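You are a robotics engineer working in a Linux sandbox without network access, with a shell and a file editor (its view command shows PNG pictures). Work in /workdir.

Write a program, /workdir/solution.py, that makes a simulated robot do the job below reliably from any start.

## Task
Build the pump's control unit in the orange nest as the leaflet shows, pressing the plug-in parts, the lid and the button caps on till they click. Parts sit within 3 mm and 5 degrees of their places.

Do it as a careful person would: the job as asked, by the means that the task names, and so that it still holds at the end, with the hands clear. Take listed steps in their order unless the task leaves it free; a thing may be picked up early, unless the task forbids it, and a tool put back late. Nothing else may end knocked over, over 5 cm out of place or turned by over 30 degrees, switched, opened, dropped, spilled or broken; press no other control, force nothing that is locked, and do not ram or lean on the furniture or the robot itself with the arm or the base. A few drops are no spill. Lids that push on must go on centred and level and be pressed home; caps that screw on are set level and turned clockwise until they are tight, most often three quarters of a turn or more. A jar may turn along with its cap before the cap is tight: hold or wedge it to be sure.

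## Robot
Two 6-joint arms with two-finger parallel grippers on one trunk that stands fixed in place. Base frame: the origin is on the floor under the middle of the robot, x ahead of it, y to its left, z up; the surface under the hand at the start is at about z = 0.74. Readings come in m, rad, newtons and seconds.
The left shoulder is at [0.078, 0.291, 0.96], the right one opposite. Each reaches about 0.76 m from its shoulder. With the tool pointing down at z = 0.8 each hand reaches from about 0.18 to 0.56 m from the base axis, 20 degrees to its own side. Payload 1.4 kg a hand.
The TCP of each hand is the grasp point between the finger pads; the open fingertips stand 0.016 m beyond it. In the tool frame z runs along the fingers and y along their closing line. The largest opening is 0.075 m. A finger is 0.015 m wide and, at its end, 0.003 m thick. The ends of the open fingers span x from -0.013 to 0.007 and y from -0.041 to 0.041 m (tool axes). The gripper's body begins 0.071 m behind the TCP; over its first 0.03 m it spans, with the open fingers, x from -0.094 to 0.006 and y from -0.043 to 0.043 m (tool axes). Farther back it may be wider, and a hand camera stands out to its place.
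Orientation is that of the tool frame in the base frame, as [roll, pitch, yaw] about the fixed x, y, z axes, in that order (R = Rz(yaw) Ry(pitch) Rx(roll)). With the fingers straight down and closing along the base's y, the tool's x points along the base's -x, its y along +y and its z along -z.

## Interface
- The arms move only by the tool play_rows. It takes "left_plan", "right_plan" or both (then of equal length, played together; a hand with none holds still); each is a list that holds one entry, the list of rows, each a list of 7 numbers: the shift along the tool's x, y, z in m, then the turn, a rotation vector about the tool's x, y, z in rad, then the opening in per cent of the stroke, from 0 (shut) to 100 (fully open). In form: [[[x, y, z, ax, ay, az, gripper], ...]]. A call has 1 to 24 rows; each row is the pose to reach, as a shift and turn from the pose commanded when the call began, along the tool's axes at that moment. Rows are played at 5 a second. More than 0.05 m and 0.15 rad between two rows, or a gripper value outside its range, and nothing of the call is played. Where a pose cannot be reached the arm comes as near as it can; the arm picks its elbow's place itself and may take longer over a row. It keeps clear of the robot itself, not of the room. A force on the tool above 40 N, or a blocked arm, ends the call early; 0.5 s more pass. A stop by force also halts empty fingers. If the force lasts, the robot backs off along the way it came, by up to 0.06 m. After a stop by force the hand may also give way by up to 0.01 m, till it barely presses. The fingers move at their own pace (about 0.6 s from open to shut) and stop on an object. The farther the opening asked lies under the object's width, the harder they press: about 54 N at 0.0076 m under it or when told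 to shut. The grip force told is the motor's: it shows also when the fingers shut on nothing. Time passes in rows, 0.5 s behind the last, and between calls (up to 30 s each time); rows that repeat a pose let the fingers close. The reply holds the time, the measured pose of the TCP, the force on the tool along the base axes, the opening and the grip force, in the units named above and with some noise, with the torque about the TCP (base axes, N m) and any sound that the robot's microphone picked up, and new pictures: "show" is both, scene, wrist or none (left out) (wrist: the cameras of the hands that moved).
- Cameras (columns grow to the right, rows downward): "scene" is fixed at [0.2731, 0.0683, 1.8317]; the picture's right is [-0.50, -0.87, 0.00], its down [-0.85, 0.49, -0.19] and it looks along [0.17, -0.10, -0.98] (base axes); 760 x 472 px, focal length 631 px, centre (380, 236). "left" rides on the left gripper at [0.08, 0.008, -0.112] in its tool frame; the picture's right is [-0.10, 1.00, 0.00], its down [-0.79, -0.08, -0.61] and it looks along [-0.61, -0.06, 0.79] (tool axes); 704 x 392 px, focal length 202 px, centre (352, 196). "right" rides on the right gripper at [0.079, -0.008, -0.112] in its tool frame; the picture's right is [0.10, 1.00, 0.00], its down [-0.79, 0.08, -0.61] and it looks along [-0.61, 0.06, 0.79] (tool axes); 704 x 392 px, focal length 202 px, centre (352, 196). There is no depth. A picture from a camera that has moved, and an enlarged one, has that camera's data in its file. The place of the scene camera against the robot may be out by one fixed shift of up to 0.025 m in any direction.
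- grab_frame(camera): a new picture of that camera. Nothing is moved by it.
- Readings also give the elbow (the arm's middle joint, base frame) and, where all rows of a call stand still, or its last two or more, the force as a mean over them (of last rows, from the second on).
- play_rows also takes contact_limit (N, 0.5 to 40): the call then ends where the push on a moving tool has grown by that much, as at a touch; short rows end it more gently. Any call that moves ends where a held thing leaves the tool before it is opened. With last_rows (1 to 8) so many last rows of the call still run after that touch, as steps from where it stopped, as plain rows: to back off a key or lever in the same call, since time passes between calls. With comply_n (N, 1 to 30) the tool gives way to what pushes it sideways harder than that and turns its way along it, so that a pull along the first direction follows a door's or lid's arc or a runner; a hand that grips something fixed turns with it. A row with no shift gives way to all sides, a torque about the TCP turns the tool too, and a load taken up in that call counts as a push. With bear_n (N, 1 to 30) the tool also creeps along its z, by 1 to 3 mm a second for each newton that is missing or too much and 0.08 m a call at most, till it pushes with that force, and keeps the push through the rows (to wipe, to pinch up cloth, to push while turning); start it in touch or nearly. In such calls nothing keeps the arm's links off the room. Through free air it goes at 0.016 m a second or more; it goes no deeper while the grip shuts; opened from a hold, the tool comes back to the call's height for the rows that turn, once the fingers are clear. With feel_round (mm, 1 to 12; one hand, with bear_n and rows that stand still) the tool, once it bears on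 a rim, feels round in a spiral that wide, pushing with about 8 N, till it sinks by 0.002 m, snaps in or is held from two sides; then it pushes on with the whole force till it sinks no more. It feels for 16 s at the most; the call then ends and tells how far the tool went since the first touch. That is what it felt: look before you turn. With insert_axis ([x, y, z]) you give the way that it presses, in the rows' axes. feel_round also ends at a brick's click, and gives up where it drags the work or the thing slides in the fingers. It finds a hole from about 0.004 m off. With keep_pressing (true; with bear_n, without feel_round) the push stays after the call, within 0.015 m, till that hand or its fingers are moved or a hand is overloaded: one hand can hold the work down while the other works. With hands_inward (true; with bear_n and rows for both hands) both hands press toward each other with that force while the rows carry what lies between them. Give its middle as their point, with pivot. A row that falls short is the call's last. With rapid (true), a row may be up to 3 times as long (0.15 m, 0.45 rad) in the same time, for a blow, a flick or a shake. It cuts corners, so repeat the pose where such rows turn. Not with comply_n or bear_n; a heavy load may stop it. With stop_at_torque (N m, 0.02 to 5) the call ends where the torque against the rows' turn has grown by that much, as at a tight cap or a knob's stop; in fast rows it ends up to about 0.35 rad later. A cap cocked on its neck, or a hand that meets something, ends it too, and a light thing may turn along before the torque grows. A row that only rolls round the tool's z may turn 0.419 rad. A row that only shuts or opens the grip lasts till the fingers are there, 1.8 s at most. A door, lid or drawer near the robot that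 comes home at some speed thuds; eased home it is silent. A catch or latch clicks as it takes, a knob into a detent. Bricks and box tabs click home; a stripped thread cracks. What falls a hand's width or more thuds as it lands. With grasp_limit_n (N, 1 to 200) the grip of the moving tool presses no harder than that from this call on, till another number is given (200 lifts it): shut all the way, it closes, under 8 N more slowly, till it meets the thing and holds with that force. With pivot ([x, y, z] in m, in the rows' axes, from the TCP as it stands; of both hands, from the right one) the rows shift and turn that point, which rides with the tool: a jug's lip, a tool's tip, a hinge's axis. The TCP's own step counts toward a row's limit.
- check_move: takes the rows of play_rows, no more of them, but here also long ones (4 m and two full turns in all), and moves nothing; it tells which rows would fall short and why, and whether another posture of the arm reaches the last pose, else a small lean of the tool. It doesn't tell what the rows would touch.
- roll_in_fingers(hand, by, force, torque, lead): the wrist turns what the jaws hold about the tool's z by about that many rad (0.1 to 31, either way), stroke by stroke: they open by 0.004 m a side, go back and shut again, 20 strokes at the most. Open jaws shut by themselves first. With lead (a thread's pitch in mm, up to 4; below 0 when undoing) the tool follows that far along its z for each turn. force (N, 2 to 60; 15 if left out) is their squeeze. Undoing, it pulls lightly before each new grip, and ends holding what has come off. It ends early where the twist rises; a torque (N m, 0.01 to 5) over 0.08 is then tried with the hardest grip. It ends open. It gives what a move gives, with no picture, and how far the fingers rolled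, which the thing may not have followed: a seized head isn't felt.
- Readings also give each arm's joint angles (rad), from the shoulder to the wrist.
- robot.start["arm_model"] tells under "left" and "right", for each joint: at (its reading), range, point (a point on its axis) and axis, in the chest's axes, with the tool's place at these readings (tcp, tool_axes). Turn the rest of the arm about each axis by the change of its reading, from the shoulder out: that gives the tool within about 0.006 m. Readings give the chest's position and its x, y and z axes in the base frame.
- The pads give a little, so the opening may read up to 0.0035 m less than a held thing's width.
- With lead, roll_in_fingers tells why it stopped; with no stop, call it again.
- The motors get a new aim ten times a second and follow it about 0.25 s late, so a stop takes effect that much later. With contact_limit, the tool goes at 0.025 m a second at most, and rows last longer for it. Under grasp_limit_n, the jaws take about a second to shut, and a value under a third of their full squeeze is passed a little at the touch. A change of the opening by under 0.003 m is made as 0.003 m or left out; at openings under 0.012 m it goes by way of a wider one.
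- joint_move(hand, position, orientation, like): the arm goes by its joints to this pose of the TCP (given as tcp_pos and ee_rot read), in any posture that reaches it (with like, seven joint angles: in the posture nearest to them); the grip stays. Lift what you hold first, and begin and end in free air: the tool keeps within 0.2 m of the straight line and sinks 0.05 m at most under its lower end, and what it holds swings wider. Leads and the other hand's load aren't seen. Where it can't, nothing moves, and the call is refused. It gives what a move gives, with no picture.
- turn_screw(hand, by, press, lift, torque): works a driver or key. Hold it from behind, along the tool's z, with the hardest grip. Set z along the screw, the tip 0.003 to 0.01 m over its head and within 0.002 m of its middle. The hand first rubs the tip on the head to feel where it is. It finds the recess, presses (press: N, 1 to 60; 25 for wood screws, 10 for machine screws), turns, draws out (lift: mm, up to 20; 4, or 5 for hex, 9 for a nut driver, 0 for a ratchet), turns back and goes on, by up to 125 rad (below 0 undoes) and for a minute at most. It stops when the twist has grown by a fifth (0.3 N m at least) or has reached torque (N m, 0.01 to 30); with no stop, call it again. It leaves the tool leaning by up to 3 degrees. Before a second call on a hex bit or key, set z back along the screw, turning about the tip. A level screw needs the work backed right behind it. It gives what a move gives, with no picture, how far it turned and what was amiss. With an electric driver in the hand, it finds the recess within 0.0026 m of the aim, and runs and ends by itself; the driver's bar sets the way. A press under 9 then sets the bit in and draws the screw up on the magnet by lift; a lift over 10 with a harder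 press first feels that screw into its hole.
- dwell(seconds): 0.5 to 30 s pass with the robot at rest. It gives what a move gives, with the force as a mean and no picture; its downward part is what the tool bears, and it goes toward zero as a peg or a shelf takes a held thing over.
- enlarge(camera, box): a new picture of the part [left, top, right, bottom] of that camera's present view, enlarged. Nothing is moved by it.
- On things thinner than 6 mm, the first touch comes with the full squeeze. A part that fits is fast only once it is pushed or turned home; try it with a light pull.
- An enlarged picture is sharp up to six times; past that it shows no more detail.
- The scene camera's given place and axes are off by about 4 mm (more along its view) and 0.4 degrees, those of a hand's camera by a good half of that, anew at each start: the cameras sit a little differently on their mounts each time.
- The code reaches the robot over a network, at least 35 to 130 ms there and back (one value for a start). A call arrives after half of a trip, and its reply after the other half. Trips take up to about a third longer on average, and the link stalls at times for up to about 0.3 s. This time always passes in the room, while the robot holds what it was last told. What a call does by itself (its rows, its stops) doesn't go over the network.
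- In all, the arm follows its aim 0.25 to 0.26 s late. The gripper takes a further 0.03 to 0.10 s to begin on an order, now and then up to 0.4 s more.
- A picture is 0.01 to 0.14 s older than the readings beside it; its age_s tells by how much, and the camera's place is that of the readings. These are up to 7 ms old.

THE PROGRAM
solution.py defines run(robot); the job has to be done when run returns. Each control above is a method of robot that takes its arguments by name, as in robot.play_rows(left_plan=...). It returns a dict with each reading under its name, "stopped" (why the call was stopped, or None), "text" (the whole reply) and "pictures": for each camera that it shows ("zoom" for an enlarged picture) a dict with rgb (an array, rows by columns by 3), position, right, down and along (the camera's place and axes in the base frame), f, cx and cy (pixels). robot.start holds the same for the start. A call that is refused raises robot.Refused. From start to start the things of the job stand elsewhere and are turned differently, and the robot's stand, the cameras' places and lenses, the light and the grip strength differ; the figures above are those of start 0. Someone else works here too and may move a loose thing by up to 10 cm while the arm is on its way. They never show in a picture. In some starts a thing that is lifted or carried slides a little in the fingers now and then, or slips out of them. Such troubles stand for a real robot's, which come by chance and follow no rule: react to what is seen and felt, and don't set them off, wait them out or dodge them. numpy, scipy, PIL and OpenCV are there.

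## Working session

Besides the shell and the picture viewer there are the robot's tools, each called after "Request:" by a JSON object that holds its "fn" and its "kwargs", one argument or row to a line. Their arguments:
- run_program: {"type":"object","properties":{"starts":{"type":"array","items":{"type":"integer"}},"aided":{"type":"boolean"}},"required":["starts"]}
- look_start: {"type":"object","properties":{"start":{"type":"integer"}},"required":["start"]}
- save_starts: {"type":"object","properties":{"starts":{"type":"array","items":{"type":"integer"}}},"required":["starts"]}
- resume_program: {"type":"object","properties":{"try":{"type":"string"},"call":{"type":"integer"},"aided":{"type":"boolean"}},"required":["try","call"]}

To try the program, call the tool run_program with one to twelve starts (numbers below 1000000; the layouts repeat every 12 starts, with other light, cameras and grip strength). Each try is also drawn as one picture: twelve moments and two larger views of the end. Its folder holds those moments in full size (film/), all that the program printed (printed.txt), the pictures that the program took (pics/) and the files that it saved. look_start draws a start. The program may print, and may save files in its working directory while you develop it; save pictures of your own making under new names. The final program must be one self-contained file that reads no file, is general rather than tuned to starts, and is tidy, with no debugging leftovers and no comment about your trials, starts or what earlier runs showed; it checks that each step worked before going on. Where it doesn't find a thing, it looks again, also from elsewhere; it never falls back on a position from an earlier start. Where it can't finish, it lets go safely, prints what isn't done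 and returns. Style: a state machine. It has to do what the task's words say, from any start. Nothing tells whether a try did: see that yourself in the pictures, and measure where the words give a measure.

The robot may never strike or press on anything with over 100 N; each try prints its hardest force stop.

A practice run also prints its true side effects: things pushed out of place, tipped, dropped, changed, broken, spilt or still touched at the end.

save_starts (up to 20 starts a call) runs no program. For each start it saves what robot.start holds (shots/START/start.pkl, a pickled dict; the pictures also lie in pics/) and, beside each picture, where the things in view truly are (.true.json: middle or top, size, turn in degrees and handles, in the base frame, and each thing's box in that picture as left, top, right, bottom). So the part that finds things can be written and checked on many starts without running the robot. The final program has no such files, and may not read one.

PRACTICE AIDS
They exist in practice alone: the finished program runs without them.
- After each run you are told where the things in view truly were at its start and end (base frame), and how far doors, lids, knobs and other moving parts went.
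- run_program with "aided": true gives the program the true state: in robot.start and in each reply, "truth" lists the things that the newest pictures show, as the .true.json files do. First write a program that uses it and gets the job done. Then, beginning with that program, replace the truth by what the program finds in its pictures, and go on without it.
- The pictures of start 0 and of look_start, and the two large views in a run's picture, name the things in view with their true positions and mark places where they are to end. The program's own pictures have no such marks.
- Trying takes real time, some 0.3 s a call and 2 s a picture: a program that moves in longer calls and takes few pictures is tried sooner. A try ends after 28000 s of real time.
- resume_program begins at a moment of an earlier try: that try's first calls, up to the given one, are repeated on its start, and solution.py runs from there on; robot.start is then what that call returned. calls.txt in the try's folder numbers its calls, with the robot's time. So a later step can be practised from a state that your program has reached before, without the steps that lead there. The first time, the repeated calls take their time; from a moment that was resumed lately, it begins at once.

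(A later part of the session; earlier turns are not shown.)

```bash
cd /workdir && cat src/4_vision.py
```

```text
# ---------------------------------------------------------------- pictures

BENCH_COLOUR = np.array(LOOKS['bench'][0], np.float32)

# Hue, its tolerance (degrees) and the least saturation of the coloured parts.
HUES = {'orange': (22, 9, 0.45), 'green': (138, 35, 0.3), 'yellow': (51, 8, 0.68), 'red': (358, 10, 0.35),
        'brown': (13, 12, 0.24), 'navy': (228, 16, 0.4), 'blue': (194, 16, 0.3)}


class Picture:
    """A picture with its camera's pose."""

    def __init__(self, rgb, T, f, cx, cy):
        self.rgb, self.T, self.f = rgb, T, f
        self.centre = np.array([cx, cy], float)
        self.size = np.array(rgb.shape[1::-1])
        self.eye = T[:3, 3]

    def project(self, points):
        p = (points - self.eye) @ self.T[:3, :3]
        return self.centre + self.f * p[..., :2] / np.maximum(p[..., 2:], 1e-3)

    def rays(self, uv):
        flat = (np.atleast_2d(uv) - self.centre) / self.f
        return unit(np.c_[flat, np.ones(len(flat))] @ self.T[:3, :3].T)

    def contains(self, uv, margin=2):
        return ((uv > margin) & (uv < self.size - margin)).all(-1)

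    def grain(self, points):
        """Metres to a pixel at these points."""
        return np.maximum((points - self.eye) @ self.T[:3, 2], 0.02) / self.f

    def sample(self, uv):
        return cv2.remap(self.rgb, (uv - 0.5).astype(np.float32), None, cv2.INTER_LINEAR,
                         borderMode=cv2.BORDER_REPLICATE)

    def reduced(self, by):
        if by <= 1:
            return self
        w, h = self.size // by
        rgb = cv2.resize(self.rgb[:h * by, :w * by], (w, h), interpolation=cv2.INTER_AREA)
        return Picture(rgb, self.T, self.f / by, *(self.centre / by))

    def covered(self, bodies):
        """The pixels that these bodies fill, with a margin."""
        mask = np.zeros(self.rgb.shape[:2], np.uint8)
        for solids, T in bodies:
            for solid in solids:
                corners = apply(T, solid.corners)
                if self.grain(corners).min() > 0.02 / self.f:
                    cv2.fillConvexPoly(mask, cv2.convexHull(self.project(corners).astype(np.int32)), 1)
        return cv2.dilate(mask, np.ones((7, 7), np.uint8))


def tone(rgb):
    return np.log(rgb + 15.0)


def shade(colour, normal):
    """The colour that a face is expected to have."""
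    up = np.where(normal.any(1), np.clip(normal[:, 2], 0, 1), 1)[:, None]
    return TOPS[colour] * up + SIDES[colour] * (1 - up)


def likeness(rgb, colour):
    """How much each pixel looks like a colour, from 0 to 1."""
    hue, saturation, value = cv2.split(cv2.cvtColor(rgb, cv2.COLOR_RGB2HSV))
    if colour == 'black':
        return np.maximum(ramp(saturation, 0.28, 0.18) * ramp(value, 150, 115), ramp(value, 60, 42))
    if colour == 'white':
        return ramp(saturation, 0.25, 0.15) * ramp(value, 130, 175)
    if colour == 'metal':
        return np.maximum(ramp(saturation, 0.33, 0.22), ramp(value, 100, 70))
    middle, tolerance, least = HUES[colour]
    like = ramp(np.abs((hue - middle + 180) % 360 - 180), tolerance + 4, tolerance - 2)
    like *= ramp(saturation, least - 0.07, least + 0.07)
    if colour in ('orange', 'brown'):
        like *= ramp(value + 200 * saturation, *((260, 300) if colour == 'orange' else (310, 270)))
    return like


def spot(kind, picture, grid, valid):
    """Blobs of a part's colour and size over a grid of bench points: (strength, point), strongest first."""
    cell = np.linalg.norm(grid[0, 1] - grid[0, 0])
    grid = grid + UP * (kind.hi[2] - kind.lo[2]) * (0.9 if kind is SINK else 0.5)
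    uv = picture.project(grid)
    free = cv2.remap(valid, uv.astype(np.float32), None, cv2.INTER_NEAREST)
    like = likeness(picture.sample(uv), kind.colour) * free
    size = kind.radius / cell
    blob = cv2.GaussianBlur(like.astype(np.float32), (0, 0), 0.5 * size)
    far = int(1.8 * size)
    ring = np.zeros((2 * far + 1,) * 2, np.uint8)
    for angle in np.arange(24) * math.pi / 12:
        ring[far + round(far * math.sin(angle)), far + round(far * math.cos(angle))] = 1
    strength = blob - 0.9 * cv2.dilate(blob, ring)
    peaks = (blob == cv2.dilate(blob, np.ones((far, far), np.uint8))) & (strength > 0.03)
    return sorted(zip(strength[peaks], grid[peaks]), key=lambda lead: -lead[0])


# ---------------------------------------------------------------- fitting solids to pictures

class Edges:
    """The edges that a picture should show of a group of bodies at pose T, and the change of colour across each."""

    def __init__(self, group, T, picture, others, step):
        points, tangents = [], []
        for solids, place in group:
            eye = apply(inv(T @ place), picture.eye)
            lines = [piece.outline(eye, step) for solid in solids for piece in (solid, solid.hole) if piece]
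            points.append(apply(place, np.concatenate([p for line in lines for p in line[0]])))
            tangents.append(np.concatenate([t for line in lines for t in line[1]]) @ place[:3, :3].T)
        points, tangents = np.concatenate(points), np.concatenate(tangents)
        bevel = max(solid.bevel for solids, _ in group for solid in solids)
        bodies = [(solids, T @ place) for solids, place in group] + others
        world = apply(T, points)
        keep = np.flatnonzero(picture.contains(picture.project(world)))
        sight = world[keep] - picture.eye
        clear = cast(bodies, picture.eye, unit(sight))[0] > np.linalg.norm(sight, axis=1) - 0.6 * MM - 3 * bevel
        keep, sight = keep[clear], sight[clear]
        along = tangents[keep] @ T[:3, :3].T
        across = np.cross(unit(sight), along)
        steep = np.linalg.norm(across, axis=1) > 0.25
        across = unit(across) * (0.3 * MM + 0.5 * bevel)
        (_, normal_a, a), (_, normal_b, b) = (cast(bodies, picture.eye, unit(sight + s * across)) for s in (-1, 1))
        change = tone(shade(b, normal_b)) - tone(shade(a, normal_a))
        hidden = (a == COLOURS.index('hidden')) | (b == COLOURS.index('hidden'))
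        good = steep & ~hidden & (np.linalg.norm(change, axis=1) > 0.2)
        self.picture, self.points, self.change = picture, points[keep[good]], change[good]
        world = world[keep[good]]
        self.uv = picture.project(world)
        run = unit(picture.project(world + along[good] * 1e-4) - self.uv)
        self.normal = np.c_[-run[:, 1], run[:, 0]]
        towards = picture.project(world + across[good]) - self.uv
        self.normal *= np.sign((self.normal * towards).sum(1))[:, None]

    def find(self, reach):
        """Keeps the best few steps in colour within `reach` pixels across each edge."""
        offsets = np.arange(-reach - 3, reach + 4)
        line = self.uv[:, None] + offsets[None, :, None] * self.normal[:, None]
        run = (self.normal[:, ::-1] * [1, -1])[:, None]
        profile = sum(self.picture.sample(line + k * run) for k in (-1.2, 0, 1.2)) / 3
        slope = np.linalg.norm(profile[:, 3:-1] - profile[:, 1:-3], axis=2)
        before, here, after = slope[:, :-2], slope[:, 1:-1], slope[:, 2:]
        change = tone(profile[:, 5:-1]) - tone(profile[:, 1:-5])
        size, wanted = np.linalg.norm(change, axis=2), np.linalg.norm(self.change, axis=1)[:, None]
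        agree = np.clip((unit(change) * unit(self.change)[:, None]).sum(2), 0, 1)
        strength = np.clip((size - 0.06) / (0.05 + 0.35 * wanted), 0, 1) * (0.08 + 0.92 * agree ** 2)
        strength *= (here > before) & (here >= after)
        place = offsets[3:-3] + 0.5 * (before - after) / np.minimum(before + after - 2 * here, -1e-6)
        best = np.argsort(-strength, axis=1)[:, :4]
        self.places = np.take_along_axis(place, best, 1)
        self.strengths = np.take_along_axis(strength, best, 1)

    def misfit(self, T, spread):
        """Distances in pixels to the likeliest steps, their weights, and their rates with T's twist."""
        picture = self.picture
        p = (apply(T, self.points) - picture.eye) @ picture.T[:3, :3]
        uv = picture.centre + picture.f * p[:, :2] / p[:, 2:]
        gaps = self.places - ((uv - self.uv) * self.normal).sum(1)[:, None]
        weights = self.strengths / (1 + (gaps / spread) ** 2) ** 2
        pick = np.arange(len(p)), weights.argmax(1)
        pull = np.c_[self.normal, -(self.normal * p[:, :2]).sum(1) / p[:, 2]] * picture.f / p[:, 2:]
        pull = pull @ picture.T[:3, :3].T @ T[:3, :3]
        return gaps[pick], weights[pick], np.c_[pull, np.cross(self.points, pull)]


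def alone(kind):
    return [(kind.solids, np.eye(4))]


def measure(group):
    """The middle of a group of bodies, and its diagonal."""
    corners = np.concatenate([apply(place, corners_of(solids)) for solids, place in group])
    return (corners.min(0) + corners.max(0)) / 2, np.linalg.norm(np.ptp(corners, axis=0))


def fit(group, T, picture, others, doubt, reach, axes=np.eye(3)):
    """Pulls a group's edges onto the picture's from up to `reach` metres off.

    doubt is how far T may be out: three shifts in mm and three turns in degrees, along `axes`.
    Returns the pose and the share of the expected edges that were found."""
    middle, diagonal = measure(group)
    into = axes.T @ T[:3, :3]
    scale = np.block([[into, into @ np.cross(middle, np.eye(3))], [np.zeros((3, 3)), into]])
    scale /= (np.array(doubt) * np.repeat([MM, DEG], 3))[:, None]
    prior, expected = scale.T @ scale, inv(T)
    while True:
        last = reach <= MM
        centre = apply(T, middle)
        view = picture.reduced(int(reach / picture.grain(centre) / 7))
        grain = view.grain(centre)
        edges = Edges(group, T, view, others, diagonal / (70 if last else 40))
        if len(edges.points) < 12:
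            return T, 0.0
        edges.find(max(3, int(reach / grain + 1)))
        for part in (0.7, 0.5, 0.35, 0.25, 0.25, 0.25):
            spread = max(part * reach / grain, 1.2)
            gap, found, J = edges.misfit(T, spread)
            weight = found * min(1, 30 / len(found)) / (0.25 * spread) ** 2
            pull = J.T @ (gap * weight) - prior @ to_twist(expected @ T)
            T = T @ from_twist(np.linalg.solve(J.T @ (J * weight[:, None]) + prior, pull))
        if last:
            return T, found.mean()
        reach = max(reach / 2.5, MM)


def search(group, guesses, picture, others, reach):
    """Slides each guessed pose over the picture by up to `reach` metres; returns the poses, best first."""
    middle, diagonal = measure(group)
    centre = apply(guesses[0], middle)
    picture = picture.reduced(int(min(diagonal / 32, 2.5 * MM) / picture.grain(centre) + 0.5))
    radius = int(reach / picture.grain(centre)) + 1
    image = cv2.GaussianBlur(tone(picture.rgb), (0, 0), 0.8)
    slope = np.concatenate([cv2.Sobel(image, cv2.CV_32F, *d) / 8 for d in ((1, 0), (0, 1))], axis=2)
    slope /= np.sqrt((slope ** 2).sum(2, keepdims=True) + 0.05 ** 2)
    slope = np.pad(slope, ((radius, radius), (radius, radius), (0, 0)))
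    width = 2 * radius + 1
    away = np.hypot(*np.mgrid[-radius:radius + 1, -radius:radius + 1]) / radius
    results = []
    for T in guesses:
        edges = Edges(group, T, picture, others, diagonal / 20)
        if len(edges.points) < 8:
            continue
        wanted = (edges.normal[:, :, None] * unit(edges.change)[:, None]).reshape(-1, 6).astype(np.float32)
        score = sum(slope[v:v + width, u:u + width] @ w for (u, v), w in zip(edges.uv.astype(int), wanted))
        score = score / (len(wanted) + 8) - 0.05 * away ** 2
        v, u = np.unravel_index(score.argmax(), score.shape)
        centre = apply(T, middle)
        ray = picture.rays(picture.project(centre) + [u - radius, v - radius])[0]
        reached = (centre[2] - picture.eye[2]) / ray[2] if ray[2] < -0.3 else np.linalg.norm(centre - picture.eye)
        results.append((score[v, u], shifted(T, picture.eye + reached * ray - centre)))
    return [T for _, T in sorted(results, key=lambda result: -result[0])]


def colour_match(kind, T, picture, others):
    """How well the part's faces of its main colour have that colour in the picture."""
    uv = picture.project(apply(T, kind.corners))
    uv = np.stack(np.meshgrid(*np.linspace(uv.min(0), uv.max(0), 40).T), -1).reshape(-1, 2)
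    uv = uv[picture.contains(uv)]
    if not len(uv):
        return 0.0
    rays = picture.rays(uv)
    reach, _, colour = cast([(kind.solids, T)], picture.eye, rays)
    mine = (colour == COLOURS.index(kind.colour)) & (reach < cast(others, picture.eye, rays)[0])
    return likeness(picture.sample(uv[None]), kind.colour)[0][mine].sum() / (mine.sum() + 1)


def marks_seen(kind, T, picture, others):
    """Above 0 where the marks that should face the camera show a pattern, below 0 where they are plain."""
    evidence = 0.0
    a, b = np.meshgrid(*[np.linspace(-1, 1, 40)] * 2)
    for middle, u, v in kind.marks:
        points = apply(T, middle + np.outer(a, u) + np.outer(b, v))
        sight = points - picture.eye
        uv = picture.project(points)
        seen = picture.contains(uv) & (cast(others, picture.eye, unit(sight))[0] > np.linalg.norm(sight, axis=1))
        if seen.mean() > 0.6 and unit(sight.mean(0)) @ T[:3, :3] @ unit(np.cross(u, v)) < -0.3:
            rgb = picture.sample(uv[seen][None])
            low, high = np.percentile(tone(rgb[0]), (3, 97), axis=0)
            pattern = max(ramp((high - low).max(), 0.15, 0.35), 1 - 3 * likeness(rgb, kind.colour).mean())
            evidence += 2 * pattern - 1
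    return evidence


def recognise(kind, point, picture, others, reach, doubt=(20, 20, 3, 1, 1, 20)):
    """Tries every rest and heading of a part near a point on the bench; returns its pose and a score from 0 to 1."""
    step = (7.5 if kind.radius > 0.03 else 15) * DEG
    guesses = [kind.placed(rest, point, yaw) for rest in kind.rests for yaw in kind.headings(rest, step)]
    best = (-1, guesses[0], 0.0)
    for T in search(alone(kind), guesses, picture, others, reach)[:4 if kind.large else 8]:
        T, share = fit(alone(kind), T, picture, others, doubt, (7 if kind.large else 2.5) * MM)
        score = share * ramp(colour_match(kind, T, picture, others), 0.1, 0.4)
        best = max(best, (score + 0.08 * marks_seen(kind, T, picture, others), T, score), key=lambda found: found[0])
    return best[1:]
```

```bash
cd /workdir && cat src/5_arm.py src/6_plan.py
```

```text
# ---------------------------------------------------------------- the arm's geometry
# Joint angles: azimuth, shoulder, elbow, wrist pitch, wrist roll, spin.

SIDE = {'left': 1, 'right': -1}
DOWN = np.diag([-1.0, 1, -1])
LOWEST = np.array([-2.5, -1.5, 0.42, -1.536, -1.536, -2.059])
HIGHEST = np.array([2.5, 2.059, 3.0, 1.536, 1.536, 2.059])
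AXES = [2, 1, 1, 1, 0, 2]
STIFFNESS = np.array([80, 80, 80, 11, 11, 11])
STICTION = np.array([0.28, 0.75, 0.38, 0.42, 0.5, 0.42]) * DEG
UPPER_ARM, FOREARM, WRIST, HAND = 0.264, (0.245, 0.06), 0.074, np.array([0.044, 0, 0.1663])
CAMERA = np.array([0.0795, 0, -0.1127])
WIDEST = 0.075


def shoulder(side):
    return np.array([0.06, 0.3 * side, 0.96])


def links(side, q):
    """The frames of the six joints and of the tool."""
    steps = (pose(rot('z', q[0]), shoulder(side)),
             pose(rot('y', q[1]), (0.02, 0, 0)),
             pose(rot('y', q[2] - math.pi / 2), (0, 0, UPPER_ARM)),
             pose(rot('y', q[3] - math.pi / 2), (FOREARM[0], 0, FOREARM[1])),
             pose(rot('x', q[4]), (0, 0, -WRIST)),
             pose(rot('z', q[5])),
             pose(DOWN, DOWN @ HAND))
    return list(itertools.accumulate(steps, np.matmul))


def jacobian(side, q, point):
    frames = links(side, q)[:6]
    axes = np.array([T[:3, k] for T, k in zip(frames, AXES)])
    return np.c_[np.cross(axes, point - np.array([T[:3, 3] for T in frames])), axes].T


def joints_for(side, T):
    """The joint angles for tool poses; the elbow is straight where they are out of reach."""
    x, z = -T[..., :3, 0], T[..., :3, 2]
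    wrist = T[..., :3, 3] - T[..., :3, :3] @ HAND - shoulder(side)
    azimuth = np.arctan2(wrist[..., 1], wrist[..., 0])
    out = np.stack([np.cos(azimuth), np.sin(azimuth), 0 * azimuth], -1)
    pitch = np.arctan2(-(z * out).sum(-1), -z[..., 2])
    roll = np.arcsin(np.clip((z * np.cross(UP, out)).sum(-1), -1, 1))
    ahead = np.cos(pitch)[..., None] * out - np.sin(pitch)[..., None] * UP
    spin = np.arctan2((x * np.cross(ahead, z)).sum(-1), (x * ahead).sum(-1))
    r = (wrist * out).sum(-1) - 0.02 + WRIST * np.sin(pitch)
    h = wrist[..., 2] + WRIST * np.cos(pitch)
    lower = math.hypot(*FOREARM)
    bend = np.arccos(np.clip((r * r + h * h - UPPER_ARM ** 2 - lower ** 2) / (2 * UPPER_ARM * lower), -1, 1))
    lean = np.arctan2(r, h) - np.arctan2(lower * np.sin(bend), UPPER_ARM + lower * np.cos(bend))
    elbow = bend + math.atan2(FOREARM[1], FOREARM[0])
    return np.stack([azimuth, lean, elbow, pitch + math.pi - lean - elbow, roll, spin], -1)


def room(q):
    return np.minimum(q - LOWEST, HIGHEST - q)


def strain(q):
    """0 for an easy posture, more near the joints' ends, infinite at them."""
    return np.where(room(q).min(-1) > 0.08, (ramp(room(q), 0.4, 0.08) ** 2).sum(-1), np.inf)


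def gripper_solids(width):
    solids = [Block('hidden', (-94, 8), (-width / MM / 2 - 28, width / MM / 2 + 28), (-72, -49)),
              Block('hidden', (-94, 8), (-58, 58), (-101, -72))]
    sections = ((-50, -68, 3, 24), (-11.4, -30, 1.1, 7.8), (15.7, -7, 0.58, 2.95))
    for s in (-1, 1):
        for (z0, back0, in0, out0), (z1, back1, in1, out1) in zip(sections, sections[1:]):
            y = sorted(s * (width / MM / 2 + d) for d in (in0, out0))
            solids.append(Block('finger', (back0, 5.5), y, (z0, z1),
                                flare=(back0 - back1, 0, *(in0 - in1, out1 - out0)[::s])))
    return solids


def hull_points():
    """Points on the shut gripper: x, y, z, the side that they move to as it opens, and the room that they need."""
    def line(a, b, step):
        return np.linspace(a, b, int(np.linalg.norm(np.subtract(a, b)) / step) + 2)

    def box(x, y, z):
        return np.array(np.meshgrid(line(*x, 18), line(*y, 18), z)).reshape(3, -1).T

    finger = [line((-10, y, 15.7), (5.5, y, 15.7), 4) for y in (0.3, 3)]
    for sections in (((5.5, 3, 15.7), (5.5, 7.8, -11), (5.5, 25, -52), (5.5, 25, -71)),
                     ((-10, 3, 15.7), (-32, 7.8, -11), (-72, 25, -52), (-94, 25, -71)),
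                     ((5.5, 0.3, 15.7), (5.5, 1, -25)), ((-10, 0.3, 15.7), (-45, 1, -25))):
        finger += [line(a, b, 5 if a[2] > 0 else 9)[1:] for a, b in zip(sections, sections[1:])]
    finger = np.concatenate(finger)
    body = np.concatenate([box((-94, -94), (-50, 50), (-71, -101)), box((6, 6), (-50, 50), (-71, -101)),
                           box((66, 94), (-22, 22), (-99, -128))])
    points = np.concatenate([finger, finger * [1, -1, 1], body])
    sides = np.repeat([1, -1, 0], [len(finger), len(finger), len(body)])
    margins = 1.5 + 5 * ramp(np.hypot(points[:, 0], points[:, 2] - 15.7), 12, 110)
    return points * MM, sides, margins * MM


HULL, HULL_SIDES, HULL_MARGINS = hull_points()


def hull(opening):
    return HULL + np.outer(HULL_SIDES, (0, opening / 2, 0))


def camera_mount(side):
    return pose(rot('z', (90 + 5.6 * side) * DEG) @ rot('x', -37.75 * DEG), CAMERA + (0, 0.0078 * side, 0))


def camera_pose(shot):
    R = np.array([shot['right'], shot['down'], shot['along']]).T
    return pose(Rotation.from_matrix(R).as_matrix(), shot['position'])


# ---------------------------------------------------------------- moving an arm

class Interrupted(Exception):
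    """The robot ended a move early."""


class Arm:
    """One arm with its camera. Joint angles are as the motors read them; poses are true ones."""

    def __init__(self, robot, hand):
        self.robot, self.hand, self.side = robot, hand, SIDE[hand]
        self.offsets = np.zeros(6)
        self.mount = self.seen_mount = camera_mount(self.side)
        self.gain = np.ones(3, np.float32)
        self.opening, self.load, self.heard = WIDEST, np.zeros((0, 3)), ''
        self.read(robot.start)
        self.aim, self.bias = self.q, np.zeros(6)

    def read(self, reply):
        R = Rotation.from_euler('xyz', reply[self.hand + '_ee_rot']).as_matrix()
        self.q = joints_for(self.side, pose(R, reply[self.hand + '_tcp_pos']))
        self.width = reply[self.hand + '_gripper_width']

    def tool(self, q=None):
        return links(self.side, (self.q if q is None else q) + self.offsets)[6]

    def joints(self, T):
        return joints_for(self.side, T) - self.offsets

    def fingers(self):
        return gripper_solids(self.width), self.tool()

    # -------- pictures

    def develop(self, shot):
        self.q = joints_for(self.side, camera_pose(shot) @ inv(camera_mount(self.side)))
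        return Picture(shot['rgb'] * self.gain, self.tool() @ self.mount, shot['f'], shot['cx'], shot['cy'])

    def frame(self):
        return self.develop(self.robot.grab_frame(camera=self.hand)['pictures'][self.hand])

    def zoom(self, points, margin):
        """An enlarged picture round these points."""
        shot = self.robot.start['pictures'][self.hand]
        whole = Picture(shot['rgb'], self.tool() @ self.mount, shot['f'], shot['cx'], shot['cy'])
        uv, pad = whole.project(points), margin / whole.grain(points)[:, None]
        low, high = (uv - pad).min(0), (uv + pad).max(0)
        size = whole.size * np.clip(((high - low) / whole.size).max(), 1 / 6, 1)
        corner = np.clip((low + high - size) / 2, 0, whole.size - size)
        box = [int(round(v)) for v in (*corner, *(corner + size))]
        return self.develop(self.robot.enlarge(camera=self.hand, box=box)['pictures']['zoom'])

    # -------- plain moves

    def jump(self, q):
        """Goes to a posture by the robot's own joint move, which also tells us what it is commanded to."""
        T, s = links(self.side, q)[6], self.side
        like = [-s * q[0], q[1], 0, q[2], q[3], math.pi / 2 + s * q[4], s * q[5]]
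        self.read(self.robot.joint_move(hand=self.hand, position=T[:3, 3].tolist(), like=[float(v) for v in like],
                                        orientation=Rotation.from_matrix(T[:3, :3]).as_euler('xyz').tolist()))
        self.aim = q

    def play(self, path, openings=None):
        """Commands these postures, a row each."""
        openings = np.full(len(path), self.opening) if openings is None else openings
        for first in range(0, len(path), 24):
            some = slice(first, first + 24)
            start = inv(links(self.side, self.aim)[6])
            rows = [[*to_twist(start @ links(self.side, q)[6]).tolist(), float(100 * opening / WIDEST)]
                    for q, opening in zip(path[some], openings[some])]
            reply = self.robot.play_rows(**{self.hand + '_plan': [rows]})
            self.aim, self.opening = path[some][-1], openings[some][-1]
            self.heard += reply['text']
            self.read(reply)
            if reply['stopped']:
                self.jump(self.raised(self.q, 0.01))
                raise Interrupted(reply['stopped'])

    def glide(self, waypoints, pace=1.0):
        """Follows straight lines in joint space, with a gentle start and end."""
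        path = np.clip([self.aim, *waypoints], LOWEST - (0, 0, 0.1, 0, 0, 0), HIGHEST)
        path = np.concatenate([path[:1]] + [np.linspace(a, b, 7)[1:] for a, b in zip(path, path[1:])])
        tools = [links(self.side, q)[6] for q in path]
        steps = np.array([to_twist(inv(a) @ b) for a, b in zip(tools, tools[1:])])
        rows = np.maximum(np.linalg.norm(steps[:, :3], axis=1) / 0.04, np.linalg.norm(steps[:, 3:], axis=1) / 0.125)
        along = np.r_[0, np.cumsum(rows + 1e-6)]
        count = math.ceil(along[-1] / pace) + 2
        k = np.arange(count)
        speed = np.minimum(np.minimum(k + 1, count - k) / 3, 1)
        marks = np.cumsum(speed) / speed.sum() * along[-1]
        self.play(np.array([np.interp(np.r_[marks, along[-1]], along, joint) for joint in path.T]).T)

    def grip(self, opening):
        self.play([self.aim] * 4, np.full(4, min(opening, WIDEST)))

    def raised(self, q, by):
        """The posture that much higher, leaning outward if the arm needs it."""
        T = shifted(self.tool(q), by * UP)
        lean = 2 * DEG * np.array([math.sin(q[0]), -math.cos(q[0]), 0])
        for k in range(30):
            higher = self.joints(turned(T, k * lean, T[:3, 3]))
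            if room(higher).min() > min(0.04, room(q).min() - 0.01):
                return higher
        return q - np.array([0, 2.5, 0, 0, 0, 0]) * by

    def above(self, q, level):
        """The posture raised till the gripper and its load are above a level."""
        points = np.concatenate([hull(self.opening), self.load])
        for _ in range(3):
            short = level - apply(self.tool(q), points)[:, 2].min()
            if short > MM:
                q = self.raised(q, short)
        return q

    def go(self, q, pace=1.0, via=()):
        """Glides to a posture, commanding as much more as friction will hold back."""
        before = via[-1] if len(via) else self.q
        self.glide([*via, q + self.bias + STICTION * np.clip((q - before) / (0.5 * DEG), -1, 1)], pace)

    def go_straight(self, q, pace=0.4):
        a, b = self.tool(), self.tool(q)
        way = to_twist(inv(a) @ b)
        via = [self.joints(a @ from_twist(way * part)) for part in (0.25, 0.5, 0.75)]
        self.go(q, pace, [step for step in via if room(step).min() > -0.05])

    def lift(self, level):
        higher = self.above(self.q, level)
        if self.tool(higher)[2, 3] > self.tool()[2, 3] + 6 * MM:
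            self.go_straight(higher)

    def travel(self, q, level):
        """Goes to above a posture, keeping above a level on the way."""
        self.lift(level)
        path = [self.above(step, level) for step in np.linspace(self.q, self.above(q, level), 7)[1:]]
        self.go(path[-1], 1.0, path[:-1])

    # -------- fine moves

    def settle(self, goal, point, tolerance, axes=np.eye(3), tries=12):
        """Brings a point of the tool to its place at the goal in spite of the joints' stick and slip.

        tolerance is three shifts in mm along `axes` and three turns in degrees. Every joint that
        moves lands a little at random, so each try moves only those that are worth it."""
        scale = np.block([[axes.T, np.zeros((3, 3))], [np.zeros((3, 3)), np.eye(3)]])
        scale /= (np.array(tolerance) * np.repeat([MM, DEG], 3))[:, None]
        choices = np.array(list(itertools.product((0, 1), repeat=6)))[1:]
        extra = np.zeros(6)
        for _ in range(tries):
            T = self.tool()
            error = scale @ np.r_[apply(goal, point) - apply(T, point), to_twist(goal @ inv(T))[3:]]
            if error @ error < 1:
                return True
            J = scale @ jacobian(self.side, self.q + self.offsets, apply(T, point))
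            steps = np.linalg.pinv(J * choices[:, None]) @ error * choices
            left = ((error - steps @ J.T) ** 2).sum(1)
            scatter = choices @ (J * J).sum(0) * (0.12 * DEG) ** 2
            step = steps[np.argmin(np.where(left < 0.6, left + 0.3 * scatter, 1e3 + left))]
            before, push = self.q, np.sign(step) * STICTION
            rest = np.clip(self.aim - before - self.bias, -0.5 * STICTION, 0.5 * STICTION)
            aim = before + self.bias + np.where(step != 0, step + push + np.sign(step) * extra, rest)
            self.play([(self.aim + 3 * aim) / 4, aim])
            moved = (self.q - before) * np.sign(step) > 0.1 * DEG
            self.bias += 0.4 * moved * (aim - self.q - push - self.bias)
            extra = np.where(moved | (step == 0), 0, extra + 0.1 * DEG)
        return False

    def swung(self, T, point, by):
        """The tool pose reached from T by the shoulder joint alone when a point of the tool has risen by that much."""
        q = self.joints(T)
        rate = jacobian(self.side, q + self.offsets, apply(T, point))[2, 1]
        return self.tool(q + np.array([0, by / rate, 0, 0, 0, 0]))

    def lower(self, point, by):
        """Lowers a point of the tool by the shoulder joint alone, so that the others stay where they are."""
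        aim = self.q + self.bias
        aim[1] += self.joints(self.swung(self.tool(), point, -by))[1] - self.q[1] + STICTION[1]
        self.play(np.linspace(self.aim, aim, 7)[[1, 2, 3, 4, 5, 6, 6]])

    def press(self, point, force, pace=0.15):
        """Pushes straight down at a point of the tool, by commanding what the soft joints will give."""
        J = jacobian(self.side, self.q + self.offsets, apply(self.tool(), point))
        self.glide([self.q + self.bias - force * J[2] / STIFFNESS], pace)


# ---------------------------------------------------------------- planning

PAD = np.array([-0.002, 0, 0.009])
WIDER_TO_PICK, WIDER_TO_RELEASE = 0.015, 0.009
REGRIP_COST = 2.5


def furniture(nest, points):
    """Heights over the bench to keep above: the leaflet and cartons behind the nest, and the robot's stand."""
    x, y, _ = np.moveaxis(apply(inv(nest), points), -1, 0)
    leaflet = np.clip(2.2 * (y - 0.185), 0, 0.3) * (np.abs(x) < 0.24)
    return np.maximum(leaflet, np.maximum(0.16 * (y > 0.26), 0.02 * (points[..., 0] < 0.19)))


def bench_grid(cell):
    x, y = np.meshgrid(np.arange(0.1, 0.9, cell), np.arange(-0.75, 0.75, cell), indexing='ij')
    return np.stack([x, y, np.full(x.shape, BENCH)], -1)


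class Relief:
    """The height of everything on the bench, in cells of a millimetre."""

    GRID = bench_grid(MM)

    def __init__(self, nest, bodies):
        self.exact = (BENCH + furniture(nest, self.GRID)).astype(np.float32)
        for solids, T in bodies:
            corners = apply(T, corners_of(solids))
            (i0, j0), (i1, j1) = self.cell(corners.min(0)), self.cell(corners.max(0))
            cells = self.GRID[i0:i1 + 1, j0:j1 + 1]
            eye = T[:3, 3] + 100 * UP
            rays = unit(cells.reshape(-1, 3) - eye)
            heights = (eye[2] + rays[:, 2] * cast([(solids, T)], eye, rays)[0]).reshape(cells.shape[:2])
            self.exact[i0:i1 + 1, j0:j1 + 1] = np.maximum(self.exact[i0:i1 + 1, j0:j1 + 1], heights)
        self.grown = np.array([cv2.dilate(self.exact, cv2.getStructuringElement(cv2.MORPH_ELLIPSE, (n, n)))
                               for n in (5, 15)])

    def cell(self, points):
        index = np.rint((points[..., :2] - self.GRID[0, 0, :2]) / MM).astype(int)
        return np.clip(index, 0, np.array(self.exact.shape) - 1)

    def clearance(self, tools, openings):
        """The least spare room under the fingertips, and under the rest of the gripper."""
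        far = HULL_MARGINS > 3.5 * MM
        tips, rest = np.empty((2, len(tools)))
        for first in range(0, len(tools), 2000):
            some = slice(first, first + 2000)
            T = tools[some]
            points = HULL @ T[:, :3, :3].transpose(0, 2, 1) + T[:, None, :3, 3]
            points += HULL_SIDES[:, None] * (T[:, :3, 1] * openings[some, None] / 2)[:, None]
            index = self.cell(points)
            gap = points[..., 2] - HULL_MARGINS - self.grown[far.astype(int), index[..., 0], index[..., 1]]
            tips[some], rest[some] = gap[:, ~far].min(1), gap[:, far].min(1)
        return tips, rest

    def free_spots(self, radius):
        """A clear spot on the bench for the left hand, one for both and one for the right."""
        free = cv2.distanceTransform((self.exact < BENCH + MM).astype(np.uint8), cv2.DIST_L2, 5)[::10, ::10] * MM
        cells, spots = self.GRID[::10, ::10], []
        for wish in ((0.37, 0.3, BENCH), (0.34, 0, BENCH), (0.37, -0.3, BENCH)):
            merit = np.minimum(free - radius, 0.09) - 0.3 * np.linalg.norm(cells - wish, axis=-1) - (free < radius + 0.015)
            spots.append(cells[np.unravel_index(merit.argmax(), merit.shape)])
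        return spots


@functools.cache
def grips_for(kind):
    """Ways to hold a part: tool poses in its frame, widths and costs.

    For each direction of the fingers it keeps the firmest pinches that stay clear of two
    floors at once, a floor being the bench in one of the part's rests or one of its levels."""
    pad = np.array([(x, 0, z) for z in np.arange(0, 15.7, 1.5) for x in np.arange(4.75, -7 - 0.85 * (15.7 - z), -1.5)]) * MM
    floors = [(rest @ pose(rot('z', half)))[2] for rest in kind.rests for half in (0, math.pi)]
    floors = np.array(floors + [(0, 0, 1, -level) for level in kind.levels])
    pairs = np.array(list(itertools.combinations_with_replacement(range(len(floors)), 2)))
    tools, widths, costs = [], [], []
    for axis, middle, size in kind.holds:
        middle, size = np.array(middle) * MM, np.array(size) * MM
        closing, a, b = np.roll(np.eye(3), -axis, axis=0)
        along_a, along_b = (np.linspace(-1, 1, 15) * (size @ e / 2 + 2 * MM) for e in (a, b))
        offsets = (along_a[:, None, None] * a + along_b[:, None] * b).reshape(-1, 3)
        for angle, flip in itertools.product(np.arange(0, 360, 5) * DEG, (1, -1)):
            z = math.cos(angle) * a + math.sin(angle) * b
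            R = np.c_[np.cross(flip * closing, z), flip * closing, z]
            touch = offsets[:, None] + (pad - PAD) @ R.T
            inside = (np.abs(touch) <= size / 2).all(2)
            count = np.maximum(inside.sum(1), 1)
            off_centre = np.linalg.norm((touch * inside[..., None]).sum(1), axis=1) / count
            cost = np.where(count >= (15 if kind.round else 22), 35 / count + off_centre / 0.015, np.inf)
            tcp = middle + offsets - R @ PAD
            lowest = (hull(size[axis] + WIDER_TO_PICK) @ R.T @ floors[:, :3].T - HULL_MARGINS[:, None]).min(0)
            clear = (tcp @ floors[:, :3].T + floors[:, 3] + lowest > 0.2 * MM).T
            table = np.where(clear[pairs[:, 0]] & clear[pairs[:, 1]], cost, np.inf)
            for k in set(table.argmin(1)[np.isfinite(table.min(1))]):
                tools.append(pose(R, tcp[k]))
                widths.append(size[axis])
                costs.append(cost[k])
    return np.array(tools), np.array(widths), np.array(costs)


def effort(arm, tools, openings, relief):
    """How awkward tool poses are for an arm: infinite where it can't reach them or would touch something."""
    cost = strain(arm.joints(tools))
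    some = np.flatnonzero(np.isfinite(cost))
    tips, rest = relief.clearance(tools[some], openings[some])
    cost[some] += np.where(np.minimum(tips, rest) >= 0, 1.5 * ramp(rest, 0.012, 0) ** 2, np.inf)
    cost[some] += 1.5 * (room(arm.joints(shifted(tools[some], 0.03 * UP))).min(1) < 0.04)
    return cost + 0.5 * (np.arccos(np.clip(-tools[:, 2, 2], -1, 1)) / (45 * DEG)) ** 2


class Step:
    """One carry: the arm and grip, the part's pose at each end, and whether it ends at the seat."""

    def __init__(self, arm, grip, width, source, target, final):
        self.arm, self.grip, self.width = arm, grip, width
        self.source, self.target, self.final = source, target, final


def plan_step(kind, source, seat, arms, relief, relief_with_part, holding=None):
    """The first carry of the cheapest series that brings a part to its seat, or None.

    holding is a Step whose grip is made already."""
    grips, widths, firmness = grips_for(kind)
    if holding:
        grips, widths, firmness = np.r_[grips, [holding.grip]], np.r_[widths, holding.width], np.r_[firmness, 0.5]

    def survey(poses, wider, relief, inserting=False):
        """For part poses that rest alike: the costs by pose, arm and grip, and which turn gives them."""
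        up = (poses[0] @ kind.turns[:, None] @ grips)[..., 2, :]
        low = up[..., 3] + (up[..., :3] @ HULL[::7].T).min(-1)
        turn, grip = np.nonzero((np.abs(up[..., 1]) < 0.2) & (up[..., 2] < -0.4) & (low > BENCH))
        tools = (poses[:, None] @ kind.turns[turn] @ grips[grip]).reshape(-1, 4, 4)
        openings = np.tile(np.minimum(widths[grip] + wider, WIDEST), len(poses))
        extra = 0.0
        if inserting:
            tilt, sight = np.arccos(np.clip(-tools[:, 2, :3] @ np.array([UP, unit(PAD - CAMERA)]).T, -1, 1)).T
            extra = 2 * (tilt / (45 * DEG)) ** 2 + 1.5 * (sight / (70 * DEG)) ** 2
        costs = np.full((len(poses), len(arms), len(kind.turns), len(grips)), np.inf, np.float32)
        for k, arm in enumerate(arms):
            costs[:, k, turn, grip] = (effort(arm, tools, openings, relief) + extra).reshape(len(poses), -1)
        return costs.min(2), costs.argmin(2)

    if holding:
        start, start_turn = np.full((1, len(arms), len(grips)), np.inf), np.zeros((1, len(arms), len(grips)), int)
        start[0, arms.index(holding.arm), -1] = 0
    else:
        start, start_turn = survey(source[None], WIDER_TO_PICK, relief_with_part)
    targets, (ends, turns) = seat[None], survey(seat[None], WIDER_TO_RELEASE, relief, True)
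    onward = np.zeros(1)
    if (start + ends + firmness).min() > (ends + firmness).min() + REGRIP_COST + 1 or np.isinf(start + ends).all():
        spots = relief.free_spots(kind.radius)
        for rest in kind.rests:
            poses = np.array([kind.placed(rest, spot, yaw) for spot in spots for yaw in kind.headings(rest, 20 * DEG)])
            costs, best = survey(poses, WIDER_TO_PICK, relief)
            targets, ends, turns = np.r_[targets, poses], np.r_[ends, costs], np.r_[turns, best]
        onward = np.r_[0, np.full(len(targets) - 1, np.inf)]
        for _ in range(4):
            carried = (ends + onward[:, None, None]).min(0) + firmness
            if holding:
                carried[:, -1] = np.inf
            onward[1:] = REGRIP_COST + (ends[1:] + carried).min((1, 2))
    total = start + firmness + ends + onward[:, None, None]
    target, arm, grip = np.unravel_index(total.argmin(), total.shape)
    if np.isinf(total[target, arm, grip]):
        return None
    return Step(arms[arm], grips[grip], widths[grip], source @ kind.turns[start_turn[0, arm, grip]],
                targets[target] @ kind.turns[turns[target, arm, grip]], target == 0)


def rested(kind, T):
    """The pose put exactly on the bench, if it is nearly so."""
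    ups = np.array([(rest @ turn)[2, :3] for rest in kind.rests for turn in kind.turns])
    up = T[:3, :3] @ ups[np.argmax(ups @ T[2, :3])]
    level = turned(T, np.cross(up, UP), apply(T, kind.middle))
    height = apply(level, kind.corners)[:, 2].min() - BENCH
    return shifted(level, -height * UP) if up[2] > math.cos(10 * DEG) and height < 6 * MM else T


def viewpoints(arm, point, distance, level, nest):
    """Postures from which the camera sees a point ahead of the fingers: joints, lines of sight and costs."""
    angles = np.array(list(itertools.product(range(-105, 106, 15), range(-40, 41, 10), range(-60, 21, 8))))
    toward = point - shoulder(arm.side)
    R = rot('z', math.atan2(toward[1], toward[0])) @ Rotation.from_euler('zxy', angles, degrees=True).as_matrix() @ DOWN
    sight = R @ rot('y', -15 * DEG)[:, 2]
    tools = np.tile(np.eye(4), (len(R), 1, 1))
    tools[:, :3, :3], tools[:, :3, 3] = R, point - distance * sight - R @ CAMERA
    q = arm.joints(tools)
    points = hull(WIDEST)[::5] @ R.transpose(0, 2, 1) + tools[:, None, :3, 3]
    floor = level if nest is None else np.maximum(level, BENCH + 0.04 + furniture(nest, points + (0.02, 0, 0)))
    good = np.isfinite(strain(q)) & (points[..., 2] > floor).all(1) & (points[..., 0] > 0.17).all(1) & (sight[:, 2] < -0.55)
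    return q[good], sight[good], strain(q[good])
```

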